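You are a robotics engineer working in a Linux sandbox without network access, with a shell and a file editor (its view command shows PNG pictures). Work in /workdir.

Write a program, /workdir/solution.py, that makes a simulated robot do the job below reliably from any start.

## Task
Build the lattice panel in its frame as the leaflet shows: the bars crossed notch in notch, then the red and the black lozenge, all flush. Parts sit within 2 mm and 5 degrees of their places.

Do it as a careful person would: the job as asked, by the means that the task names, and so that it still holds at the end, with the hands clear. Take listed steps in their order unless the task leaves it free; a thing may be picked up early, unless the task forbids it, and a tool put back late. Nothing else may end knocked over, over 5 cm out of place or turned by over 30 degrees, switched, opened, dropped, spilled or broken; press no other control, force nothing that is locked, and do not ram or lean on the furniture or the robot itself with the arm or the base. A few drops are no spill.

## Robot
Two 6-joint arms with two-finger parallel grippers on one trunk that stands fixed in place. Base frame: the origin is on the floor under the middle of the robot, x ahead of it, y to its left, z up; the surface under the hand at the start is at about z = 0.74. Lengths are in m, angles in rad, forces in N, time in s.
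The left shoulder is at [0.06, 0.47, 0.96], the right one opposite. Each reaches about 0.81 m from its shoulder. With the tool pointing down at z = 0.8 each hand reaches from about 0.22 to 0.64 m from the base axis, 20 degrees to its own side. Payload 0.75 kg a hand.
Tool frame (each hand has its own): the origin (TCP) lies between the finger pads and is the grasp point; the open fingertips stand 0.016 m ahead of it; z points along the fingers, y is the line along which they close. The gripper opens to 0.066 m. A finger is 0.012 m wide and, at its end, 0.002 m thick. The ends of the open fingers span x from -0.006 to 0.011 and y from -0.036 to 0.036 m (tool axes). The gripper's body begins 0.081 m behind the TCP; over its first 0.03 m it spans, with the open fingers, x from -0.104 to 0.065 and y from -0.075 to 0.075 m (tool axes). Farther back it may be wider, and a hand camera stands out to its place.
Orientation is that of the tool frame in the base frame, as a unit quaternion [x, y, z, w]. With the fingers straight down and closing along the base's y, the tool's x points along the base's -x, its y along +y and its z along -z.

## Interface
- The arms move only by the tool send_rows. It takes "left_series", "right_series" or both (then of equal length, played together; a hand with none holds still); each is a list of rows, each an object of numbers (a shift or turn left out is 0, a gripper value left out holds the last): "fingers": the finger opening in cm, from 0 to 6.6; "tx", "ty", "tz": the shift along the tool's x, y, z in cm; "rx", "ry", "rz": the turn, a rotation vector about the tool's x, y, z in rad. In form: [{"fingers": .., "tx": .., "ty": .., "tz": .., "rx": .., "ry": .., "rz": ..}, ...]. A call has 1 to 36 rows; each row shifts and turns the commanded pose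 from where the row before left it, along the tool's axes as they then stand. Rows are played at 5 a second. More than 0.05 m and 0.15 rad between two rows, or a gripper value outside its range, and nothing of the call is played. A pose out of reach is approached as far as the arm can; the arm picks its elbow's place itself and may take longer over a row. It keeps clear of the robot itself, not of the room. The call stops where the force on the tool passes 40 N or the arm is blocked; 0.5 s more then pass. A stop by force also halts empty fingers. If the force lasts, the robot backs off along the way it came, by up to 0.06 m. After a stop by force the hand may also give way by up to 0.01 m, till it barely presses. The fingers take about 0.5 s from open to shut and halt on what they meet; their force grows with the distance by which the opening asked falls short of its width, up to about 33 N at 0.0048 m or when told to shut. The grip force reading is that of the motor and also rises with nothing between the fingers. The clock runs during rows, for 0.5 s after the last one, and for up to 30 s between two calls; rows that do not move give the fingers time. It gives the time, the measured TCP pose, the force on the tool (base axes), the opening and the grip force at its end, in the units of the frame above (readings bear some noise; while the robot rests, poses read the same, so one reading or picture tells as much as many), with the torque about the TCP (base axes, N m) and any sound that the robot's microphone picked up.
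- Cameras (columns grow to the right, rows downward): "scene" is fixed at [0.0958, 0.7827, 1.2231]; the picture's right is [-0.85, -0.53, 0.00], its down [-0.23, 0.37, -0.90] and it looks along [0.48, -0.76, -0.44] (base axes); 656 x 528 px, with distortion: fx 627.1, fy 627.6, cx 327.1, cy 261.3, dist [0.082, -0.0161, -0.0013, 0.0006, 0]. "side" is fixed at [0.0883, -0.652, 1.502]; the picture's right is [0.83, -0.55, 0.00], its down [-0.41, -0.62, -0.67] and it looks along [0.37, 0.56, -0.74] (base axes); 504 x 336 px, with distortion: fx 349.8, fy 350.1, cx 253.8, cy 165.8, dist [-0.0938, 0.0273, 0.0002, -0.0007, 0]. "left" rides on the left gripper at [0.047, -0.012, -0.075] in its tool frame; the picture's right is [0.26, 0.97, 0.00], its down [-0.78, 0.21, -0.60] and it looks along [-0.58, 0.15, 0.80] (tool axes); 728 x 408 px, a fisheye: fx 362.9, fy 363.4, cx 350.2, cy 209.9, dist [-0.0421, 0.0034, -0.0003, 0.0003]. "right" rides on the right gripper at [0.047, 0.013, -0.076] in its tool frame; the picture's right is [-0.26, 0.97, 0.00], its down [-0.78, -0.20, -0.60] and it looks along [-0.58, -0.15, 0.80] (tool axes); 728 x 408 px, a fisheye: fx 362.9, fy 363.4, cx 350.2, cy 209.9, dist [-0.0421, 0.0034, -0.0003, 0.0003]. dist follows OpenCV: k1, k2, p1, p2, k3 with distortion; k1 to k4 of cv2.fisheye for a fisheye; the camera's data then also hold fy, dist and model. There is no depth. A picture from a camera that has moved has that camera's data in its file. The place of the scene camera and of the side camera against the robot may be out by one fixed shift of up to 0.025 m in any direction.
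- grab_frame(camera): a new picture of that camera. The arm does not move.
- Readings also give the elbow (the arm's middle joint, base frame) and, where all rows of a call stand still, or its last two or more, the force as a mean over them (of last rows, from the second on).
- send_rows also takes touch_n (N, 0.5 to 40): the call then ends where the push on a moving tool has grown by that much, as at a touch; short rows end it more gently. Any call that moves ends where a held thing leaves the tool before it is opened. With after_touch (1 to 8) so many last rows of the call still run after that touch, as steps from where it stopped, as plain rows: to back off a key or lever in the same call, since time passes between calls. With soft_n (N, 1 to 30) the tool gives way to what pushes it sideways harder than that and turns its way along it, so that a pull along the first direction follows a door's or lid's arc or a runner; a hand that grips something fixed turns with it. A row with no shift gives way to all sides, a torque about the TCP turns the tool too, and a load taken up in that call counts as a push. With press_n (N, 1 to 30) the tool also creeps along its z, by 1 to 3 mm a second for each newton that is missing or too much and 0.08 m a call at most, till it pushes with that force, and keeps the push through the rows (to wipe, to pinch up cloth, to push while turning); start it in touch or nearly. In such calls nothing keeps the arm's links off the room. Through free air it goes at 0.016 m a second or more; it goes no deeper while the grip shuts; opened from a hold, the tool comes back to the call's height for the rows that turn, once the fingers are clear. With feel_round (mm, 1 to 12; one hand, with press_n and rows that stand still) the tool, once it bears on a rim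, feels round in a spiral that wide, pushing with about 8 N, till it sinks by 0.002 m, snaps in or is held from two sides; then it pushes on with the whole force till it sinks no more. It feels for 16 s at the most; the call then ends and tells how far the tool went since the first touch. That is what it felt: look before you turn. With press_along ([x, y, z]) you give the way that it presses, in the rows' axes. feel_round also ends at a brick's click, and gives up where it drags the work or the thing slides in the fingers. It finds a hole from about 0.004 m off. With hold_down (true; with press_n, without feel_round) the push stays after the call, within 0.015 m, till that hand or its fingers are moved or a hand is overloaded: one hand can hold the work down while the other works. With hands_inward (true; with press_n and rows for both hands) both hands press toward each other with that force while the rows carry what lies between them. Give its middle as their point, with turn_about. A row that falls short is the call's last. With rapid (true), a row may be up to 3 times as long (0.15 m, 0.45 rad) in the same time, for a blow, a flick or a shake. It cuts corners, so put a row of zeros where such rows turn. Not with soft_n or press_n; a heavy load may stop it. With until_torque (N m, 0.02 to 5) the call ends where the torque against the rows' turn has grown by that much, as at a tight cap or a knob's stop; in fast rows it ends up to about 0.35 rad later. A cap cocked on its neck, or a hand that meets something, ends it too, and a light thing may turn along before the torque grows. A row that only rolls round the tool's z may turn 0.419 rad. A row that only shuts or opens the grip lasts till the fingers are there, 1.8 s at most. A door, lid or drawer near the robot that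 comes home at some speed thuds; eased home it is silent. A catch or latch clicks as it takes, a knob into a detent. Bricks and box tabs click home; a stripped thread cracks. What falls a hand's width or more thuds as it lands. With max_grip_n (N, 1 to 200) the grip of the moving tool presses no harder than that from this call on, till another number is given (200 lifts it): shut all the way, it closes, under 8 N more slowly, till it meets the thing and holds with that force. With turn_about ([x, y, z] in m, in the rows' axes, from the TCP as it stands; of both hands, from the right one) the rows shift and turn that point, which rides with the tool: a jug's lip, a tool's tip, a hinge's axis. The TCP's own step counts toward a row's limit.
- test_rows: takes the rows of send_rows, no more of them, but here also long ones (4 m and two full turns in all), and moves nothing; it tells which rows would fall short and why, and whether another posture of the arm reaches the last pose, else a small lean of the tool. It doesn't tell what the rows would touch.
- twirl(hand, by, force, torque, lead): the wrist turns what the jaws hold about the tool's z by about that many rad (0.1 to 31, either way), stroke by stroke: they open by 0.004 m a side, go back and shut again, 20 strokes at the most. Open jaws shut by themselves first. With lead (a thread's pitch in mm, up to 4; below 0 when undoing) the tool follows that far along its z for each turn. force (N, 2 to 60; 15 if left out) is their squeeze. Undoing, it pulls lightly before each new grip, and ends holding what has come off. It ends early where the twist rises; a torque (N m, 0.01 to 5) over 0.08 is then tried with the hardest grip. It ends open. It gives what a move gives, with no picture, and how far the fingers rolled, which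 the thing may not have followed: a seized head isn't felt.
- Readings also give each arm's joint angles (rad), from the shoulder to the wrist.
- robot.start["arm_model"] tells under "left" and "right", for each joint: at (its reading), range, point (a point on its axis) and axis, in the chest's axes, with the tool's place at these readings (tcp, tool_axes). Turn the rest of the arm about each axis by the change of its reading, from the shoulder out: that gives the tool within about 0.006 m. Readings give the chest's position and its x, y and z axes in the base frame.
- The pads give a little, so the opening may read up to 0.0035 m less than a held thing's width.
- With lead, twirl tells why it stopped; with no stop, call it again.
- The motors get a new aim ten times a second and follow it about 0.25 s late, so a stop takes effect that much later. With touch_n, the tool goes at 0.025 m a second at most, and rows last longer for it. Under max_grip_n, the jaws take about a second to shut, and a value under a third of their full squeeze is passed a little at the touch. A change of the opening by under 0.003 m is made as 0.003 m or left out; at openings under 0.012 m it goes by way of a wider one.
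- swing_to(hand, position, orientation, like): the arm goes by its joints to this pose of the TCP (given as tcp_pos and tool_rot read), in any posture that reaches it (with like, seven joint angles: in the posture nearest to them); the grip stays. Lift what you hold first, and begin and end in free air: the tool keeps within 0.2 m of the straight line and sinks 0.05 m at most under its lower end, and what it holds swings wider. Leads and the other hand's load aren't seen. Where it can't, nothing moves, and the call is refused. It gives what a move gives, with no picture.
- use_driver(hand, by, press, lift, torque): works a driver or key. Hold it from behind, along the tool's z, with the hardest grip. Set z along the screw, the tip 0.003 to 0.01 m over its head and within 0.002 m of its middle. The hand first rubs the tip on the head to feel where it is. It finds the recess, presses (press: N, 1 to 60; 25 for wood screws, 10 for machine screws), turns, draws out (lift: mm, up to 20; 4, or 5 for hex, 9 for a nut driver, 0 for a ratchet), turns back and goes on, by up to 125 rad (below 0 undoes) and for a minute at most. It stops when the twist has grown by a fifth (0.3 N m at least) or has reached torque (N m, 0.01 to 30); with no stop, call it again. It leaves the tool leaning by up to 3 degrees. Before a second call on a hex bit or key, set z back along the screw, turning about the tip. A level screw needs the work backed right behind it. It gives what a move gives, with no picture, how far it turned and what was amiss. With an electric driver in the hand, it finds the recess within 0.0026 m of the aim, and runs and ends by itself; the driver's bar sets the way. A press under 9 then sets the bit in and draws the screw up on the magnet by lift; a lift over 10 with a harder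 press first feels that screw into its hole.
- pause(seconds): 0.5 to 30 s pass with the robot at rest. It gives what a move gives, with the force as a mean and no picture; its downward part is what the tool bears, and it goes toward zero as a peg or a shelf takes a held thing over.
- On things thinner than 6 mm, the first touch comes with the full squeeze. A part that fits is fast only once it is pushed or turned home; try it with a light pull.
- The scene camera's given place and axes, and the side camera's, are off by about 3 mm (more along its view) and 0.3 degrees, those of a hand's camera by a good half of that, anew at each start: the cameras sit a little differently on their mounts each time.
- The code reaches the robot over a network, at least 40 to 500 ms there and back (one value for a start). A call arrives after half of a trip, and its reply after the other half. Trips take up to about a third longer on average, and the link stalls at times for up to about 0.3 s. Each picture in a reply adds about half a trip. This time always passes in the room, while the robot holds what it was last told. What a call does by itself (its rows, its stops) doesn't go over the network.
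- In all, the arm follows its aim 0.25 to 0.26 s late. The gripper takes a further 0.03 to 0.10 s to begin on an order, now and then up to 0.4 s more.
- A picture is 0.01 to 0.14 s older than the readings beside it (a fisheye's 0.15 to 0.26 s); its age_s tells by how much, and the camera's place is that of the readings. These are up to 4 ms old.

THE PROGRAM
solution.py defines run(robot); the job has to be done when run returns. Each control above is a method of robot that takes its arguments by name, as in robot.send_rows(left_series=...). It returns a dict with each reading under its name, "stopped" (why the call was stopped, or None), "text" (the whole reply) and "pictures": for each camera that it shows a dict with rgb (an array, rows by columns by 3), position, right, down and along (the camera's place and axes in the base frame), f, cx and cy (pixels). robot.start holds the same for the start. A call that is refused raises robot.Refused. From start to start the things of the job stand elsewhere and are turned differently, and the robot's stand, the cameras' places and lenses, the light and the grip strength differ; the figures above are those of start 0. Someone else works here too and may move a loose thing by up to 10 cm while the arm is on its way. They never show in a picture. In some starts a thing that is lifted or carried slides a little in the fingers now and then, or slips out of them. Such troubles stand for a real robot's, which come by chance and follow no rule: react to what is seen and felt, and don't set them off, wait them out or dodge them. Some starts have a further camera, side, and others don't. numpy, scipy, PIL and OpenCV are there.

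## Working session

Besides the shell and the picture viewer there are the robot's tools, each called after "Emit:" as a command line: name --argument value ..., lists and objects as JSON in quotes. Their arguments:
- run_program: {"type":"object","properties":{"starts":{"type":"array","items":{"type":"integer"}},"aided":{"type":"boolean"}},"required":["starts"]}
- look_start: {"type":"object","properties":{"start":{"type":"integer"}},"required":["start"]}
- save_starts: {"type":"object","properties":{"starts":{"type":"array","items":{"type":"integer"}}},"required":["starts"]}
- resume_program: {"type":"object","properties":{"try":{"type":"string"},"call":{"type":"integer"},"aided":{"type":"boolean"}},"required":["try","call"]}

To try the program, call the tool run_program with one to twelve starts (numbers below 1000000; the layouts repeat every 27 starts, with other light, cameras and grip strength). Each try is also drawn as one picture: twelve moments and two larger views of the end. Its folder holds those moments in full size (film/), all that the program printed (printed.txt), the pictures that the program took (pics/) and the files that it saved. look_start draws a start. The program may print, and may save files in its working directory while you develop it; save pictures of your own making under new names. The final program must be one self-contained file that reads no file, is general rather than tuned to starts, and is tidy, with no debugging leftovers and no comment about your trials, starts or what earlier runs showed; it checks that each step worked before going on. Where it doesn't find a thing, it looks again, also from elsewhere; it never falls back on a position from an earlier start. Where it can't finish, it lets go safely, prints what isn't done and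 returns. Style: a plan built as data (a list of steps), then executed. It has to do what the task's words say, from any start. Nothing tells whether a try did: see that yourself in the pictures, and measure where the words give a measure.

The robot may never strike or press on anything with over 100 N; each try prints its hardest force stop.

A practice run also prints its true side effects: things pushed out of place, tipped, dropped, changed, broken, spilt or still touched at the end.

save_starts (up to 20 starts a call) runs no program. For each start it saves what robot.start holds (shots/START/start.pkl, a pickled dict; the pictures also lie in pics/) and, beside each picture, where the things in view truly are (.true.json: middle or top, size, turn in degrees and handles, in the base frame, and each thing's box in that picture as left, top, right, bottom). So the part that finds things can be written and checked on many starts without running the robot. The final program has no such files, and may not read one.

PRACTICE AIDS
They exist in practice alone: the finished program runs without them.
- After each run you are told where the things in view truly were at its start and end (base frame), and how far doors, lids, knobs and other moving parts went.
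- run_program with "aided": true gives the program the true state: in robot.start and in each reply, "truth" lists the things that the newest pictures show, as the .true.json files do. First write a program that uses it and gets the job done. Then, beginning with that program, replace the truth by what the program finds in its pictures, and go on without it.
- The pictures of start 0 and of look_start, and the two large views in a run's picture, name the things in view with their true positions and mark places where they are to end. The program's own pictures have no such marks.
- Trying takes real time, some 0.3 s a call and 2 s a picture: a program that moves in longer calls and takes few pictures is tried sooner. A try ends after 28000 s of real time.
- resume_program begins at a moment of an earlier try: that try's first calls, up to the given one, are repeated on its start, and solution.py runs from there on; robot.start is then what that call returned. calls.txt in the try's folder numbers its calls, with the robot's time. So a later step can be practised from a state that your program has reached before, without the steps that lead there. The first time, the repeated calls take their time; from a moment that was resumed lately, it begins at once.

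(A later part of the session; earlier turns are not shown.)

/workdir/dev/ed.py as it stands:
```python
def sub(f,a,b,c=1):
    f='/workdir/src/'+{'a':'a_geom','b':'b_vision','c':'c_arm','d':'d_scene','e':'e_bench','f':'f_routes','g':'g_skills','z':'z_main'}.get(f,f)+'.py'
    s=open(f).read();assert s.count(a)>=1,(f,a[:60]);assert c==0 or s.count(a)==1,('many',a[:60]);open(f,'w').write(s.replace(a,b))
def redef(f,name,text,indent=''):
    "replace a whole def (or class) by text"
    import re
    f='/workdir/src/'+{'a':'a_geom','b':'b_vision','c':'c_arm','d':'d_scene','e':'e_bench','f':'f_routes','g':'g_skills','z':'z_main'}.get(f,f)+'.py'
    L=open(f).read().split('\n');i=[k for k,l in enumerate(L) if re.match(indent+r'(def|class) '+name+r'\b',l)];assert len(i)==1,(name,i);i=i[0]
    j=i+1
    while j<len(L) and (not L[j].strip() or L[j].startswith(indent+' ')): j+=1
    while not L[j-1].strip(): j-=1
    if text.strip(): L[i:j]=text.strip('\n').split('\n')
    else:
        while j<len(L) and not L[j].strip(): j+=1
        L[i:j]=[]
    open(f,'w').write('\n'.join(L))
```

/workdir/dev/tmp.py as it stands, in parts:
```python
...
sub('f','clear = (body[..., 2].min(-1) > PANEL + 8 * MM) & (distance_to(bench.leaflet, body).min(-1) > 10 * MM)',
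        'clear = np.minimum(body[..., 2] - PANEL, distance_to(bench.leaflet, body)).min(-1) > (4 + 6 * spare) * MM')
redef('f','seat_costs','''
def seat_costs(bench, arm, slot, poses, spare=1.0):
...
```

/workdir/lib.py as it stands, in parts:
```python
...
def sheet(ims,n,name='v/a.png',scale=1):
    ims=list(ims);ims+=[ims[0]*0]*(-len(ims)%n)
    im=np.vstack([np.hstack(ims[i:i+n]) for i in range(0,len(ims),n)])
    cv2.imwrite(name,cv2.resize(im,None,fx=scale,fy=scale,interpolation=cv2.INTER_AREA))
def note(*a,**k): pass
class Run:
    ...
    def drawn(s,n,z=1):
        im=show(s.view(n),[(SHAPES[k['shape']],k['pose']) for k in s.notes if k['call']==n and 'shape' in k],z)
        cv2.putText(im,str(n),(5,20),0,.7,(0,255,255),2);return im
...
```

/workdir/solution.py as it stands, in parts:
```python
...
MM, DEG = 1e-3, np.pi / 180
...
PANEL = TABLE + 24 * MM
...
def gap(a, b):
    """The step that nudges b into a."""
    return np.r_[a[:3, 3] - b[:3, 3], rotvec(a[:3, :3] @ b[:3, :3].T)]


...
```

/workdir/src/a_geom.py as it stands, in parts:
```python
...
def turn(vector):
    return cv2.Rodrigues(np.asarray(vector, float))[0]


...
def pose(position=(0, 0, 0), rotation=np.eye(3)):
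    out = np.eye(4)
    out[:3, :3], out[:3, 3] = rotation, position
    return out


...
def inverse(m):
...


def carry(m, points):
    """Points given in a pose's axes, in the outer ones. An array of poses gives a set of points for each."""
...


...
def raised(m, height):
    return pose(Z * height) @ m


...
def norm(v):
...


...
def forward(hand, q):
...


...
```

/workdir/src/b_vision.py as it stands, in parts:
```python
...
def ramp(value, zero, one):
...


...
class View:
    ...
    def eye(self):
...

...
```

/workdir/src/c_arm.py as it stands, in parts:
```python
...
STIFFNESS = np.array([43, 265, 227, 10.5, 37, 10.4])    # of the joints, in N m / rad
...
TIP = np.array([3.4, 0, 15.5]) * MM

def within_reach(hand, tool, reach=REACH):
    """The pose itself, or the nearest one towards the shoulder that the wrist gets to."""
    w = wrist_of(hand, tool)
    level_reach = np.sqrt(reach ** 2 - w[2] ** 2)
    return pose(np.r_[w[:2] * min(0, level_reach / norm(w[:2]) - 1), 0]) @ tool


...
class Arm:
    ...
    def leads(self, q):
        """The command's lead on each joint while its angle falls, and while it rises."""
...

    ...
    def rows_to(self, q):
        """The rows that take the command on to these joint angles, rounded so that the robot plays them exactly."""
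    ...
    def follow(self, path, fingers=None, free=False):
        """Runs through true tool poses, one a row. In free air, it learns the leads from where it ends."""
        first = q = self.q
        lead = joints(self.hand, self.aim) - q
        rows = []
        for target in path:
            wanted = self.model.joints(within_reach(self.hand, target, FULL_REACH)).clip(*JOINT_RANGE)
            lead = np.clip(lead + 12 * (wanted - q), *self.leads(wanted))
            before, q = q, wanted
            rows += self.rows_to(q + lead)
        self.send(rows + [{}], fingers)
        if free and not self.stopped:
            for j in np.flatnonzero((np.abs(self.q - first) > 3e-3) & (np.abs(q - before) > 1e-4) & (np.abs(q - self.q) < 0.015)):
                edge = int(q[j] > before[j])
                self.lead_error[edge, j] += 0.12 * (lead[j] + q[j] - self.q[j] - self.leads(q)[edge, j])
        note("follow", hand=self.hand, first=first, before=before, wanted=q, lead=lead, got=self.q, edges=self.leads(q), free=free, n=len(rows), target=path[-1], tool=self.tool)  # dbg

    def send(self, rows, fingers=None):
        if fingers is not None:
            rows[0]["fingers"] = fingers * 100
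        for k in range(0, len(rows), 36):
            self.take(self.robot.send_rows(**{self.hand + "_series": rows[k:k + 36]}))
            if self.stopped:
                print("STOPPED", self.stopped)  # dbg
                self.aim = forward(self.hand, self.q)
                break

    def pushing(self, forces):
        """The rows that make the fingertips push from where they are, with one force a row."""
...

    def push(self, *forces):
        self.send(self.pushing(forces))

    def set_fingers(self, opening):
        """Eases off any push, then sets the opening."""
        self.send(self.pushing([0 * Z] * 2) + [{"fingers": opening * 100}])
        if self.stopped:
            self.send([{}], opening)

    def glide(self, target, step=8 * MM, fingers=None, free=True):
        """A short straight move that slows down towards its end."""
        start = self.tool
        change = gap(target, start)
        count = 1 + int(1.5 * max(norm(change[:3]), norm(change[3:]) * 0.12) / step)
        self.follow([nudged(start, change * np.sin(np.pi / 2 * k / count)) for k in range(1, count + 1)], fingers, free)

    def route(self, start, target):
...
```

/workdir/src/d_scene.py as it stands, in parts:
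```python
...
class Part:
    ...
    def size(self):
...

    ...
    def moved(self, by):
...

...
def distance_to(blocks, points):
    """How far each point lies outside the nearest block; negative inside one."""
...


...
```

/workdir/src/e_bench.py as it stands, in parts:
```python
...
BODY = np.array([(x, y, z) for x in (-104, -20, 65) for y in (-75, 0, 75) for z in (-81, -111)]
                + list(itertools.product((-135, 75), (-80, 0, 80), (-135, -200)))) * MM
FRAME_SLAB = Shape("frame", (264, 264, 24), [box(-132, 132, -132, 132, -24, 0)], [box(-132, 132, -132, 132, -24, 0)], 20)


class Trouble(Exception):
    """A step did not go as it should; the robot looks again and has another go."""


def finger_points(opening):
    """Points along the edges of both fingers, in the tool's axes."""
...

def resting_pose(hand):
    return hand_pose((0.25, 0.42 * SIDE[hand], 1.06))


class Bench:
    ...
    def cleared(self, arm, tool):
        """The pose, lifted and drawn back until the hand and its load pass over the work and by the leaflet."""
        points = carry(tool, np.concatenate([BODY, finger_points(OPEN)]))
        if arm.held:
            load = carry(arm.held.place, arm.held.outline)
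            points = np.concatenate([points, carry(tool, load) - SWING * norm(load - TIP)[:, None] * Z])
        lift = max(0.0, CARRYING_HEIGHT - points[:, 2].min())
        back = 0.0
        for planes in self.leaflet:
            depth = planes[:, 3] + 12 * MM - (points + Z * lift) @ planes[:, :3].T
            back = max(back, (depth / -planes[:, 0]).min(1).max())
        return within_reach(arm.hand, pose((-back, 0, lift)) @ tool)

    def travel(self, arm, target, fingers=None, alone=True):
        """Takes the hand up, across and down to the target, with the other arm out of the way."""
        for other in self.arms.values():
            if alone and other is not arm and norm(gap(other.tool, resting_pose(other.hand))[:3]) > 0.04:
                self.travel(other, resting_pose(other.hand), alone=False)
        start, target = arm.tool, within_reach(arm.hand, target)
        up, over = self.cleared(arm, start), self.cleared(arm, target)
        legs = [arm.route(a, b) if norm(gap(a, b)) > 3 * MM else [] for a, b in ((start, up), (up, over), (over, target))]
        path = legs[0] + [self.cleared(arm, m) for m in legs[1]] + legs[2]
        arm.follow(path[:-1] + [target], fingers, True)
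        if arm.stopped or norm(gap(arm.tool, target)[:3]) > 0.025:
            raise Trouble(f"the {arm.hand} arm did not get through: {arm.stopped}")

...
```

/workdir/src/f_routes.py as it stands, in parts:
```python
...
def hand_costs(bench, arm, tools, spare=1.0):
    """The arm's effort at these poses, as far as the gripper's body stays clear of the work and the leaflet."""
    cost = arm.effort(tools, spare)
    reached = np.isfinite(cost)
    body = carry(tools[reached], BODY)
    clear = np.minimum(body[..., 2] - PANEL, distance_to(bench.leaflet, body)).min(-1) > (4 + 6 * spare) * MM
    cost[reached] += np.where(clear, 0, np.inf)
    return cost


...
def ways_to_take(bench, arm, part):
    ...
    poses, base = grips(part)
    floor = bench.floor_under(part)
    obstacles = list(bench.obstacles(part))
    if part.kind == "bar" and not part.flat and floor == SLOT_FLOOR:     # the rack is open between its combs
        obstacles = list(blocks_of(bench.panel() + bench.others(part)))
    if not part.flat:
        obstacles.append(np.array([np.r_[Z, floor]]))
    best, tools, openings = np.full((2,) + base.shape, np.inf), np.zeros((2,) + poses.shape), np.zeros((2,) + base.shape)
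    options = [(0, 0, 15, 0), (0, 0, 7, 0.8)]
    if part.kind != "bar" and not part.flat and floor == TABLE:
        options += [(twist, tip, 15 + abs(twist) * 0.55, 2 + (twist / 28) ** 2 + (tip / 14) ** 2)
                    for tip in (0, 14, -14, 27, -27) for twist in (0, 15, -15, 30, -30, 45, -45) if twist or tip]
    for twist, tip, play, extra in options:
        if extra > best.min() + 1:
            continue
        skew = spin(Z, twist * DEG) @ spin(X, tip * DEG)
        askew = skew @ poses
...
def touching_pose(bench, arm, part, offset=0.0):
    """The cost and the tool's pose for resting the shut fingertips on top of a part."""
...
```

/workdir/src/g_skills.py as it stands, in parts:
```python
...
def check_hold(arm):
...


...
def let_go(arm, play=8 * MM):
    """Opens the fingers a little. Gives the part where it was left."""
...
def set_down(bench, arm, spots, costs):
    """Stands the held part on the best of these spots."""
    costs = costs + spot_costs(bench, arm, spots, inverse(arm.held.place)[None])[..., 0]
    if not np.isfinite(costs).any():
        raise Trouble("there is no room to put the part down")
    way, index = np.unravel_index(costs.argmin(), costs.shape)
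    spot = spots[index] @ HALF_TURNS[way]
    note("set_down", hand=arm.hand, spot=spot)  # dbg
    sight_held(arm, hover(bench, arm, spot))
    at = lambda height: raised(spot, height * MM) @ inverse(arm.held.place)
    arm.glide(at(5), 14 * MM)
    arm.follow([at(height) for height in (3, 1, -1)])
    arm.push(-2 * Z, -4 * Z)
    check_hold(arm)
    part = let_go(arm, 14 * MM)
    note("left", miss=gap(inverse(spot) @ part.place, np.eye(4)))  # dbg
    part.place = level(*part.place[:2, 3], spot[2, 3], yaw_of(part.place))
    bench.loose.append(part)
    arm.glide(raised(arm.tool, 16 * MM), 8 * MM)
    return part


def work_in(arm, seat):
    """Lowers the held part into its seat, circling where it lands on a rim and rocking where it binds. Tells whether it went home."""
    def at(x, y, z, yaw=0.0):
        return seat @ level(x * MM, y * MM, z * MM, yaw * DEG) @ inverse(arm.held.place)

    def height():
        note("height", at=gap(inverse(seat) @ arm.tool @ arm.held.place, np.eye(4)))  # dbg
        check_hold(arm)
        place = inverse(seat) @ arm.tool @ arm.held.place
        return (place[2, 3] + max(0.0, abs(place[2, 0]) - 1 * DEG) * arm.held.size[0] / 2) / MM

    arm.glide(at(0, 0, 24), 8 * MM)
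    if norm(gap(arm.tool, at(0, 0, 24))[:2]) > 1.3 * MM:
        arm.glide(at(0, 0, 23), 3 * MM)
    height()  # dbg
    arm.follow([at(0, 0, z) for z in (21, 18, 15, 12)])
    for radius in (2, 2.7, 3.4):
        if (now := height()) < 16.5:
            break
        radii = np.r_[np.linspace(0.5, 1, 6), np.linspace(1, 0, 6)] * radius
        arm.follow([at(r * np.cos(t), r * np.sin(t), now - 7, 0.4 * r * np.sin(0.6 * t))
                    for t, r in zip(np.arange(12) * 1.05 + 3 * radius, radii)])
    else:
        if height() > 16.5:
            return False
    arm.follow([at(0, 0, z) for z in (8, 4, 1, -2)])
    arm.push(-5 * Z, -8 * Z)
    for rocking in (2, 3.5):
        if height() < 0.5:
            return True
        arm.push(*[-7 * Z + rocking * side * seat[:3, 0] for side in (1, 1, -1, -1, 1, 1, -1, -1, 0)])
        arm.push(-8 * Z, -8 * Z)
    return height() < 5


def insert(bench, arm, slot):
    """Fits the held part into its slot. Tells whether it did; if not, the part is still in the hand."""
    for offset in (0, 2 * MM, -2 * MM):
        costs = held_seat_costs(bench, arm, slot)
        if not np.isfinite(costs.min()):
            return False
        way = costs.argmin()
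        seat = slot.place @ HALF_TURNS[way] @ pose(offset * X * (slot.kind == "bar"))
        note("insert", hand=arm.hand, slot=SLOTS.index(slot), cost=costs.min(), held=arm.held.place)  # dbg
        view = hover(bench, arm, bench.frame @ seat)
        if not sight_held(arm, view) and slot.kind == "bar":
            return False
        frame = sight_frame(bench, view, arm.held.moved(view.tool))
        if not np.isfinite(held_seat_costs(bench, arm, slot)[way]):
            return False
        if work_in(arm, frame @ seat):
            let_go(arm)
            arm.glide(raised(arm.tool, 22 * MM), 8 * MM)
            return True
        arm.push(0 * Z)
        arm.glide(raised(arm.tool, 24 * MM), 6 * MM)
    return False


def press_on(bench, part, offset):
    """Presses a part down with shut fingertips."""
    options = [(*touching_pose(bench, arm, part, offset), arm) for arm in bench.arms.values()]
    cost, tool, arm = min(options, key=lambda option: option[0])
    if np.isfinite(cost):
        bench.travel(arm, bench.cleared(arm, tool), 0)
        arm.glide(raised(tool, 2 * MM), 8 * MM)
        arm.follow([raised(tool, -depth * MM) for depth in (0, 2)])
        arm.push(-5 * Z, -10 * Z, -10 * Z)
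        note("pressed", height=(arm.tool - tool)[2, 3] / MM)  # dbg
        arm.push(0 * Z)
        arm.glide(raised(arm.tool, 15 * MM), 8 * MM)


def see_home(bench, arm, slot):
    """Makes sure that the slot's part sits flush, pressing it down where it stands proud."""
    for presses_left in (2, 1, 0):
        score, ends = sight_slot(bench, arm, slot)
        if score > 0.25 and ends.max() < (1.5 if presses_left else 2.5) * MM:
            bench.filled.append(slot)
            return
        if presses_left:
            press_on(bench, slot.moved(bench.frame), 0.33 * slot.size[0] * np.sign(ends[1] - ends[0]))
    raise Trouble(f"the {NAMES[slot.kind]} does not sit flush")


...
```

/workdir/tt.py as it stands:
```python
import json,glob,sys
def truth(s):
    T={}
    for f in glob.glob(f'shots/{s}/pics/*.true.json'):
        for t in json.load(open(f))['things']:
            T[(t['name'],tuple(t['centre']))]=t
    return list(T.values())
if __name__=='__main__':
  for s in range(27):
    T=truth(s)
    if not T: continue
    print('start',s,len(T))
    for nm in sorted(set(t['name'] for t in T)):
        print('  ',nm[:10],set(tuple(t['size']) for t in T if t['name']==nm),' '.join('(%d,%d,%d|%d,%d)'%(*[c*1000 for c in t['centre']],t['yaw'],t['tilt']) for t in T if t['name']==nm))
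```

```bash
cd /workdir && cat > dev/e.py <<'E'
import sys;sys.path.insert(0,'dev')
from ed import *
redef('e','Trouble','')
sub('c','''def within_reach(''','''class Trouble(Exception):
    """A step did not go as it should; the robot looks again and has another go."""


def within_reach(''')
sub('c','''                print("STOPPED", self.stopped)  # dbg
                self.aim = forward(self.hand, self.q)
                break''','''                self.aim = forward(self.hand, self.q)
                raise Trouble(f"the {self.hand} arm was stopped: {self.stopped}")''')
sub('c','if free and not self.stopped:','if free:')
redef('c','pushing','''
    def push(self, *forces):
        """Makes the fingertips push from where they are, with one force a row."""
        low, high = self.leads(self.q)
        tips = np.array([carry(forward(self.hand, self.q + step), TIP) for step in 1e-4 * np.eye(7, 6)])
        rows = []
        for force in forces:
            give = (tips[:6] - tips[6]) / 1e-4 @ force / STIFFNESS
            rows += self.rows_to(self.q + give + low + (high - low) * ramp(give, -2e-3, 2e-3))
        self.send(rows)

    def stir(self, down, sideways, first):
        """Bears down while a side force goes round from its first direction, so that a part finds its way."""
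        angles = np.arctan2(first[1], first[0]) + np.r_[0, np.linspace(0, 2 * np.pi, 9)]
        self.push(*[sideways * turn(Z * angle) @ X - down * Z for angle in angles], -down * Z)
''','    ')
s=open('src/c_arm.py').read().replace('''    def push(self, *forces):
        self.send(self.pushing(forces))

''','');open('src/c_arm.py','w').write(s)
redef('c','set_fingers','''
    def set_fingers(self, opening):
        self.send([{}], opening)
''','    ')
sub('e','''        if arm.stopped or norm(gap(arm.tool, target)[:3]) > 0.025:
            raise Trouble(f"the {arm.hand} arm did not get through: {arm.stopped}")''','''        if norm(gap(arm.tool, target)[:3]) > 0.025:
            raise Trouble(f"the {arm.hand} arm did not get through")''')
sub('e','''FRAME_SLAB =''','''TRUNK_FRONT, TRUNK_TOP = 0.168, 0.93
FRAME_SLAB =''')
sub('e','''def resting_pose(''','''def clear_of_trunk(points):
    """How far each point lies ahead of the trunk or over it."""
    return np.maximum(points[..., 0] - TRUNK_FRONT, points[..., 2] - TRUNK_TOP)


def resting_pose(''')
sub('e','''        back = 0.0
        for planes''','''        body = carry(tool, BODY) + Z * lift
        back = (body[body[:, 2] < TRUNK_TOP + 8 * MM, 0] - TRUNK_FRONT - 4 * MM).min(initial=0.0)
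        for planes''')
sub('e','''            back = max(back, (depth / -planes[:, 0]).min(1).max())''','''            back += max(0.0, (depth / -planes[:, 0]).min(1).max())''')
sub('e','''and its load pass over the work and by the leaflet."""''','''and its load pass over the work, by the leaflet and the trunk."""''')
sub('f','''    clear = np.minimum(body[..., 2] - PANEL, distance_to(bench.leaflet, body)).min(-1) > (4 + 6 * spare) * MM
    cost[reached] += np.where(clear, 0, np.inf)''','''    room = np.min([body[..., 2] - PANEL, distance_to(bench.leaflet, body), clear_of_trunk(body)], 0).min(-1)
    cost[reached] += np.where(room > (4 + 6 * spare) * MM, 0, np.inf)''')
sub('f','''body stays clear of the work and the leaflet."""''','''body stays clear of the work, the leaflet and the trunk."""''')
sub('f','''    options = [(0, 0, 15, 0), (0, 0, 7, 0.8)]''','''    options = [(0, 0, 10 if floor == PANEL else 15, 0), (0, 0, 7, 0.8)]''')
sub('g','''    arm.push(-2 * Z, -4 * Z)
    check_hold(arm)''','''    arm.push(-2 * Z, -3.5 * Z, -3.5 * Z)
    check_hold(arm)
    arm.push(-1 * Z)''')
redef('g','work_in','''
def work_in(arm, seat):
    """Lowers the held part into its seat, anew where it lands on the rim, stirring where it binds. Tells whether it went in."""
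    def at(height, aside=0.0):
        return seat @ pose((0, aside * MM, height * MM)) @ inverse(arm.held.place)

    def offset():
        check_hold(arm)
        return gap(arm.tool @ arm.held.place, seat)[:3] / MM

    def sinks_to(goal, aside=0.0):
        now = offset()[2]
        arm.follow([at(height, aside) for height in np.linspace(now, goal, 2 + int(abs(now - goal) / 2.5))[1:]])
        note("height", at=gap(inverse(seat) @ arm.tool @ arm.held.place, np.eye(4)))  # dbg
        return offset()[2]

    for aside in (0, 0, 1, -1):
        arm.glide(at(25, aside), 8 * MM)
        if norm(gap(arm.tool, at(25, aside))[:2]) > 1.5 * MM:
            arm.glide(at(23.5, aside), 3 * MM)
        note("height", at=gap(inverse(seat) @ arm.tool @ arm.held.place, np.eye(4)))  # dbg
        if sinks_to(13, aside) < 17:
            break
    else:
        return False
    for goal in (5, -2):
        sinks_to(goal)
        for down, sideways in ((2.5, 1.5), (4, 2.2)):
            if offset()[2] > goal + 3.2:
                arm.stir(down, sideways, -offset())
                note("stirred", at=gap(inverse(seat) @ arm.tool @ arm.held.place, np.eye(4)))  # dbg
        if offset()[2] > 8.5:
            return False
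    return offset()[2] < 5 or arm.held.kind != "bar"
''')
sub('g','''    for offset in (0, 2 * MM, -2 * MM):''','''    for offset in (0, 1.2 * MM, -1.2 * MM):''')
sub('g','''pose(offset * X * (slot.kind == "bar"))''','''pose(offset * X)''')
sub('g','''        if work_in(arm, frame @ seat):
            let_go(arm)
            arm.glide(raised(arm.tool, 22 * MM), 8 * MM)
            return True
        arm.push(0 * Z)
        arm.glide''','''        went_in = work_in(arm, frame @ seat)
        arm.push(-1 * Z)
        if went_in:
            let_go(arm)
            arm.glide(raised(arm.tool, 22 * MM), 8 * MM)
            return True
        arm.glide''')
redef('g','press_on','''
def press_on(bench, part, offset):
    """Works a part down under the shut fingertips."""
    options = [(*touching_pose(bench, arm, part, offset), arm) for arm in bench.arms.values()]
    cost, tool, arm = min(options, key=lambda option: option[0])
    if np.isfinite(cost):
        bench.travel(arm, bench.cleared(arm, tool), 0)
        arm.glide(raised(tool, 3 * MM), 8 * MM)
        arm.follow([raised(tool, -depth * MM) for depth in (0, 2, 3)])
        arm.stir(4, 1.5, part.place[:3, 1])
        for _ in range(2):
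            arm.push(-4 * Z, -7 * Z, -7 * Z)
        note("pressed", height=(arm.tool - tool)[2, 3] / MM)  # dbg
        arm.push(-1 * Z)
        arm.glide(raised(arm.tool, 15 * MM), 8 * MM)
''')
sub('g','''            press_on(bench, slot.moved(bench.frame), 0.33 * slot.size[0] * np.sign(ends[1] - ends[0]))''','''            side = np.sign(ends[1] - ends[0])
            press_on(bench, slot.moved(raised(bench.frame, max(0.0, ends @ (0.5 - 0.33 * side, 0.5 + 0.33 * side)))), 0.33 * side * slot.size[0])''')
E
python3 dev/e.py; ./r dev/l1.py 020_start19 469 490 -f | cut -c1-170; cat > dev/t1.py <<'E'
from lib import *
R=Run('020_start19');S=Run('020_start20');T=Run('020_start8')
z=lambda R:[n['call'] for n in R.notes if n['tag']=='slot' and max(n['support'])<.1]
sheet([R.drawn(n) for n in R.shots if 469<n<490]+[S.drawn(n) for n in z(S)]+[T.drawn(n) for n in z(T)],2)
E
./r dev/t1.py
```

```text
469 0s frame sup 0.96 seen 0.27 [ 0.5 -1.7 -0.1 -0.  -0.1  0. ]
469 0s slot sup [75. 72. 76.] seen 0.00 ends [-0.7 -1. ]
469 0s step == fit black slat 7
469 0s pick right black (745 -232 749|10) tip [-14.    0.    0.5] lean 40 cost 9.1 open 22
470 895s follow right n=13 miss [-0.7  1.1 -1.3  0.1  0.2  0.3] w=65.9 F=[-3.2 -1.8  1.4](673 -244 804|-169)
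471 0s loose sup 0.68 score 0.29 [ 2.1  1.6  0.8  0.1 -0.1  1.5] (0, 0)
472 897s follow right n=5 miss [-0.   1.8 -1.5  0.2  0.2  0.2] w=21.8 F=[-8.2 -3.7  2.2](727 -233 779|-167)
473 899s follow right n=4 miss [ 2.   1.6  1.9 -0.1 -0.2  0.1] w=21.8 F=[-2.9 -1.3  1.4](729 -233 766|-167)
473 899s reach [ 2.3  1.1  1.9 -0.1 -0.2  0.1]
474 900s follow right n=2 miss [ 2.7  2.4  2.6  0.3 -0.5  0.2] w=21.8 F=[ 4.3  2.3 -1.9](729 -233 767|-167)
476 904s follow right n=9 miss [ 1.3  2.1  0.2  0.3 -0.1  0.2] w=5.9 F=[10.   4.4 -2.4](733 -229 826|-167)
477 0s held sup 0.04 tries [ 4. 42.] [-0.3 -0.3 -0.1 -0.  -0.1  0.1]
477 0s set_down right(682 -299 749|45)
478 909s follow right n=13 miss [ 4.5 -0.2  2.  -0.4 -0.6 -0.3] w=5.9 F=[ 6.2  1.  -3.4](673 -313 829|-134)
479 0s held sup 0.20 tries [20. 39.] [-0.4 -0.3  0.  -0.  -0.3  0. ]
480 912s follow right n=7 miss [ 1.3 -1.1  0.3 -0.5  0.  -0.2] w=5.9 F=[-2.6 -0.4  1.4](670 -313 771|-134)
481 914s follow right n=3 miss [ 1.6 -0.3  2.1 -0.4 -0.2 -0.2] w=5.9 F=[-3.3 -0.6  2.8](670 -313 767|-134)
483 916s left [ 1.  -1.7  0.7 -1.   0.6  0.3]
484 918s follow right n=4 miss [ 0.8 -0.3 -0.8 -0.3  0.   0.1] w=20.7 F=[ 2.6  0.5 -4. ](672 -313 783|-133)
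484 918s pick right black (683 -300 749|45) tip [-1.  0. -5.] lean 25 cost 1.1 open 22
485 921s follow right n=7 miss [ 0.8  0.3 -0.1 -0.2  0.1  0. ] w=65.9 F=[-6.2 -1.1  0.7](652 -333 807|-134)
486 0s loose sup 0.69 score 0.95 [-1.2 -0.7  0.6  0.1  0.1  0.2] (0, 0)
487 923s follow right n=4 miss [ 0.7  0.6  0.9 -0.  -0.   0.2] w=21.8 F=[-8.  -1.4  1. ](680 -303 777|-134)
488 924s follow right n=5 miss [ 3.5 -0.2  3.1 -0.3 -0.5 -0.3] w=21.8 F=[-2.8  0.1  1.6](683 -304 763|-134)
488 924s reach [ 2.3 -2.6  3.1 -0.5 -0.1 -0.3]
489 926s follow right n=3 miss [ 4.6  0.3  4.5 -0.1 -0.7 -0.3] w=21.8 F=[ 7.3  0.6 -2.5](684 -304 765|-134)
489 926s trouble == the fingers came down on something by the black slat
```

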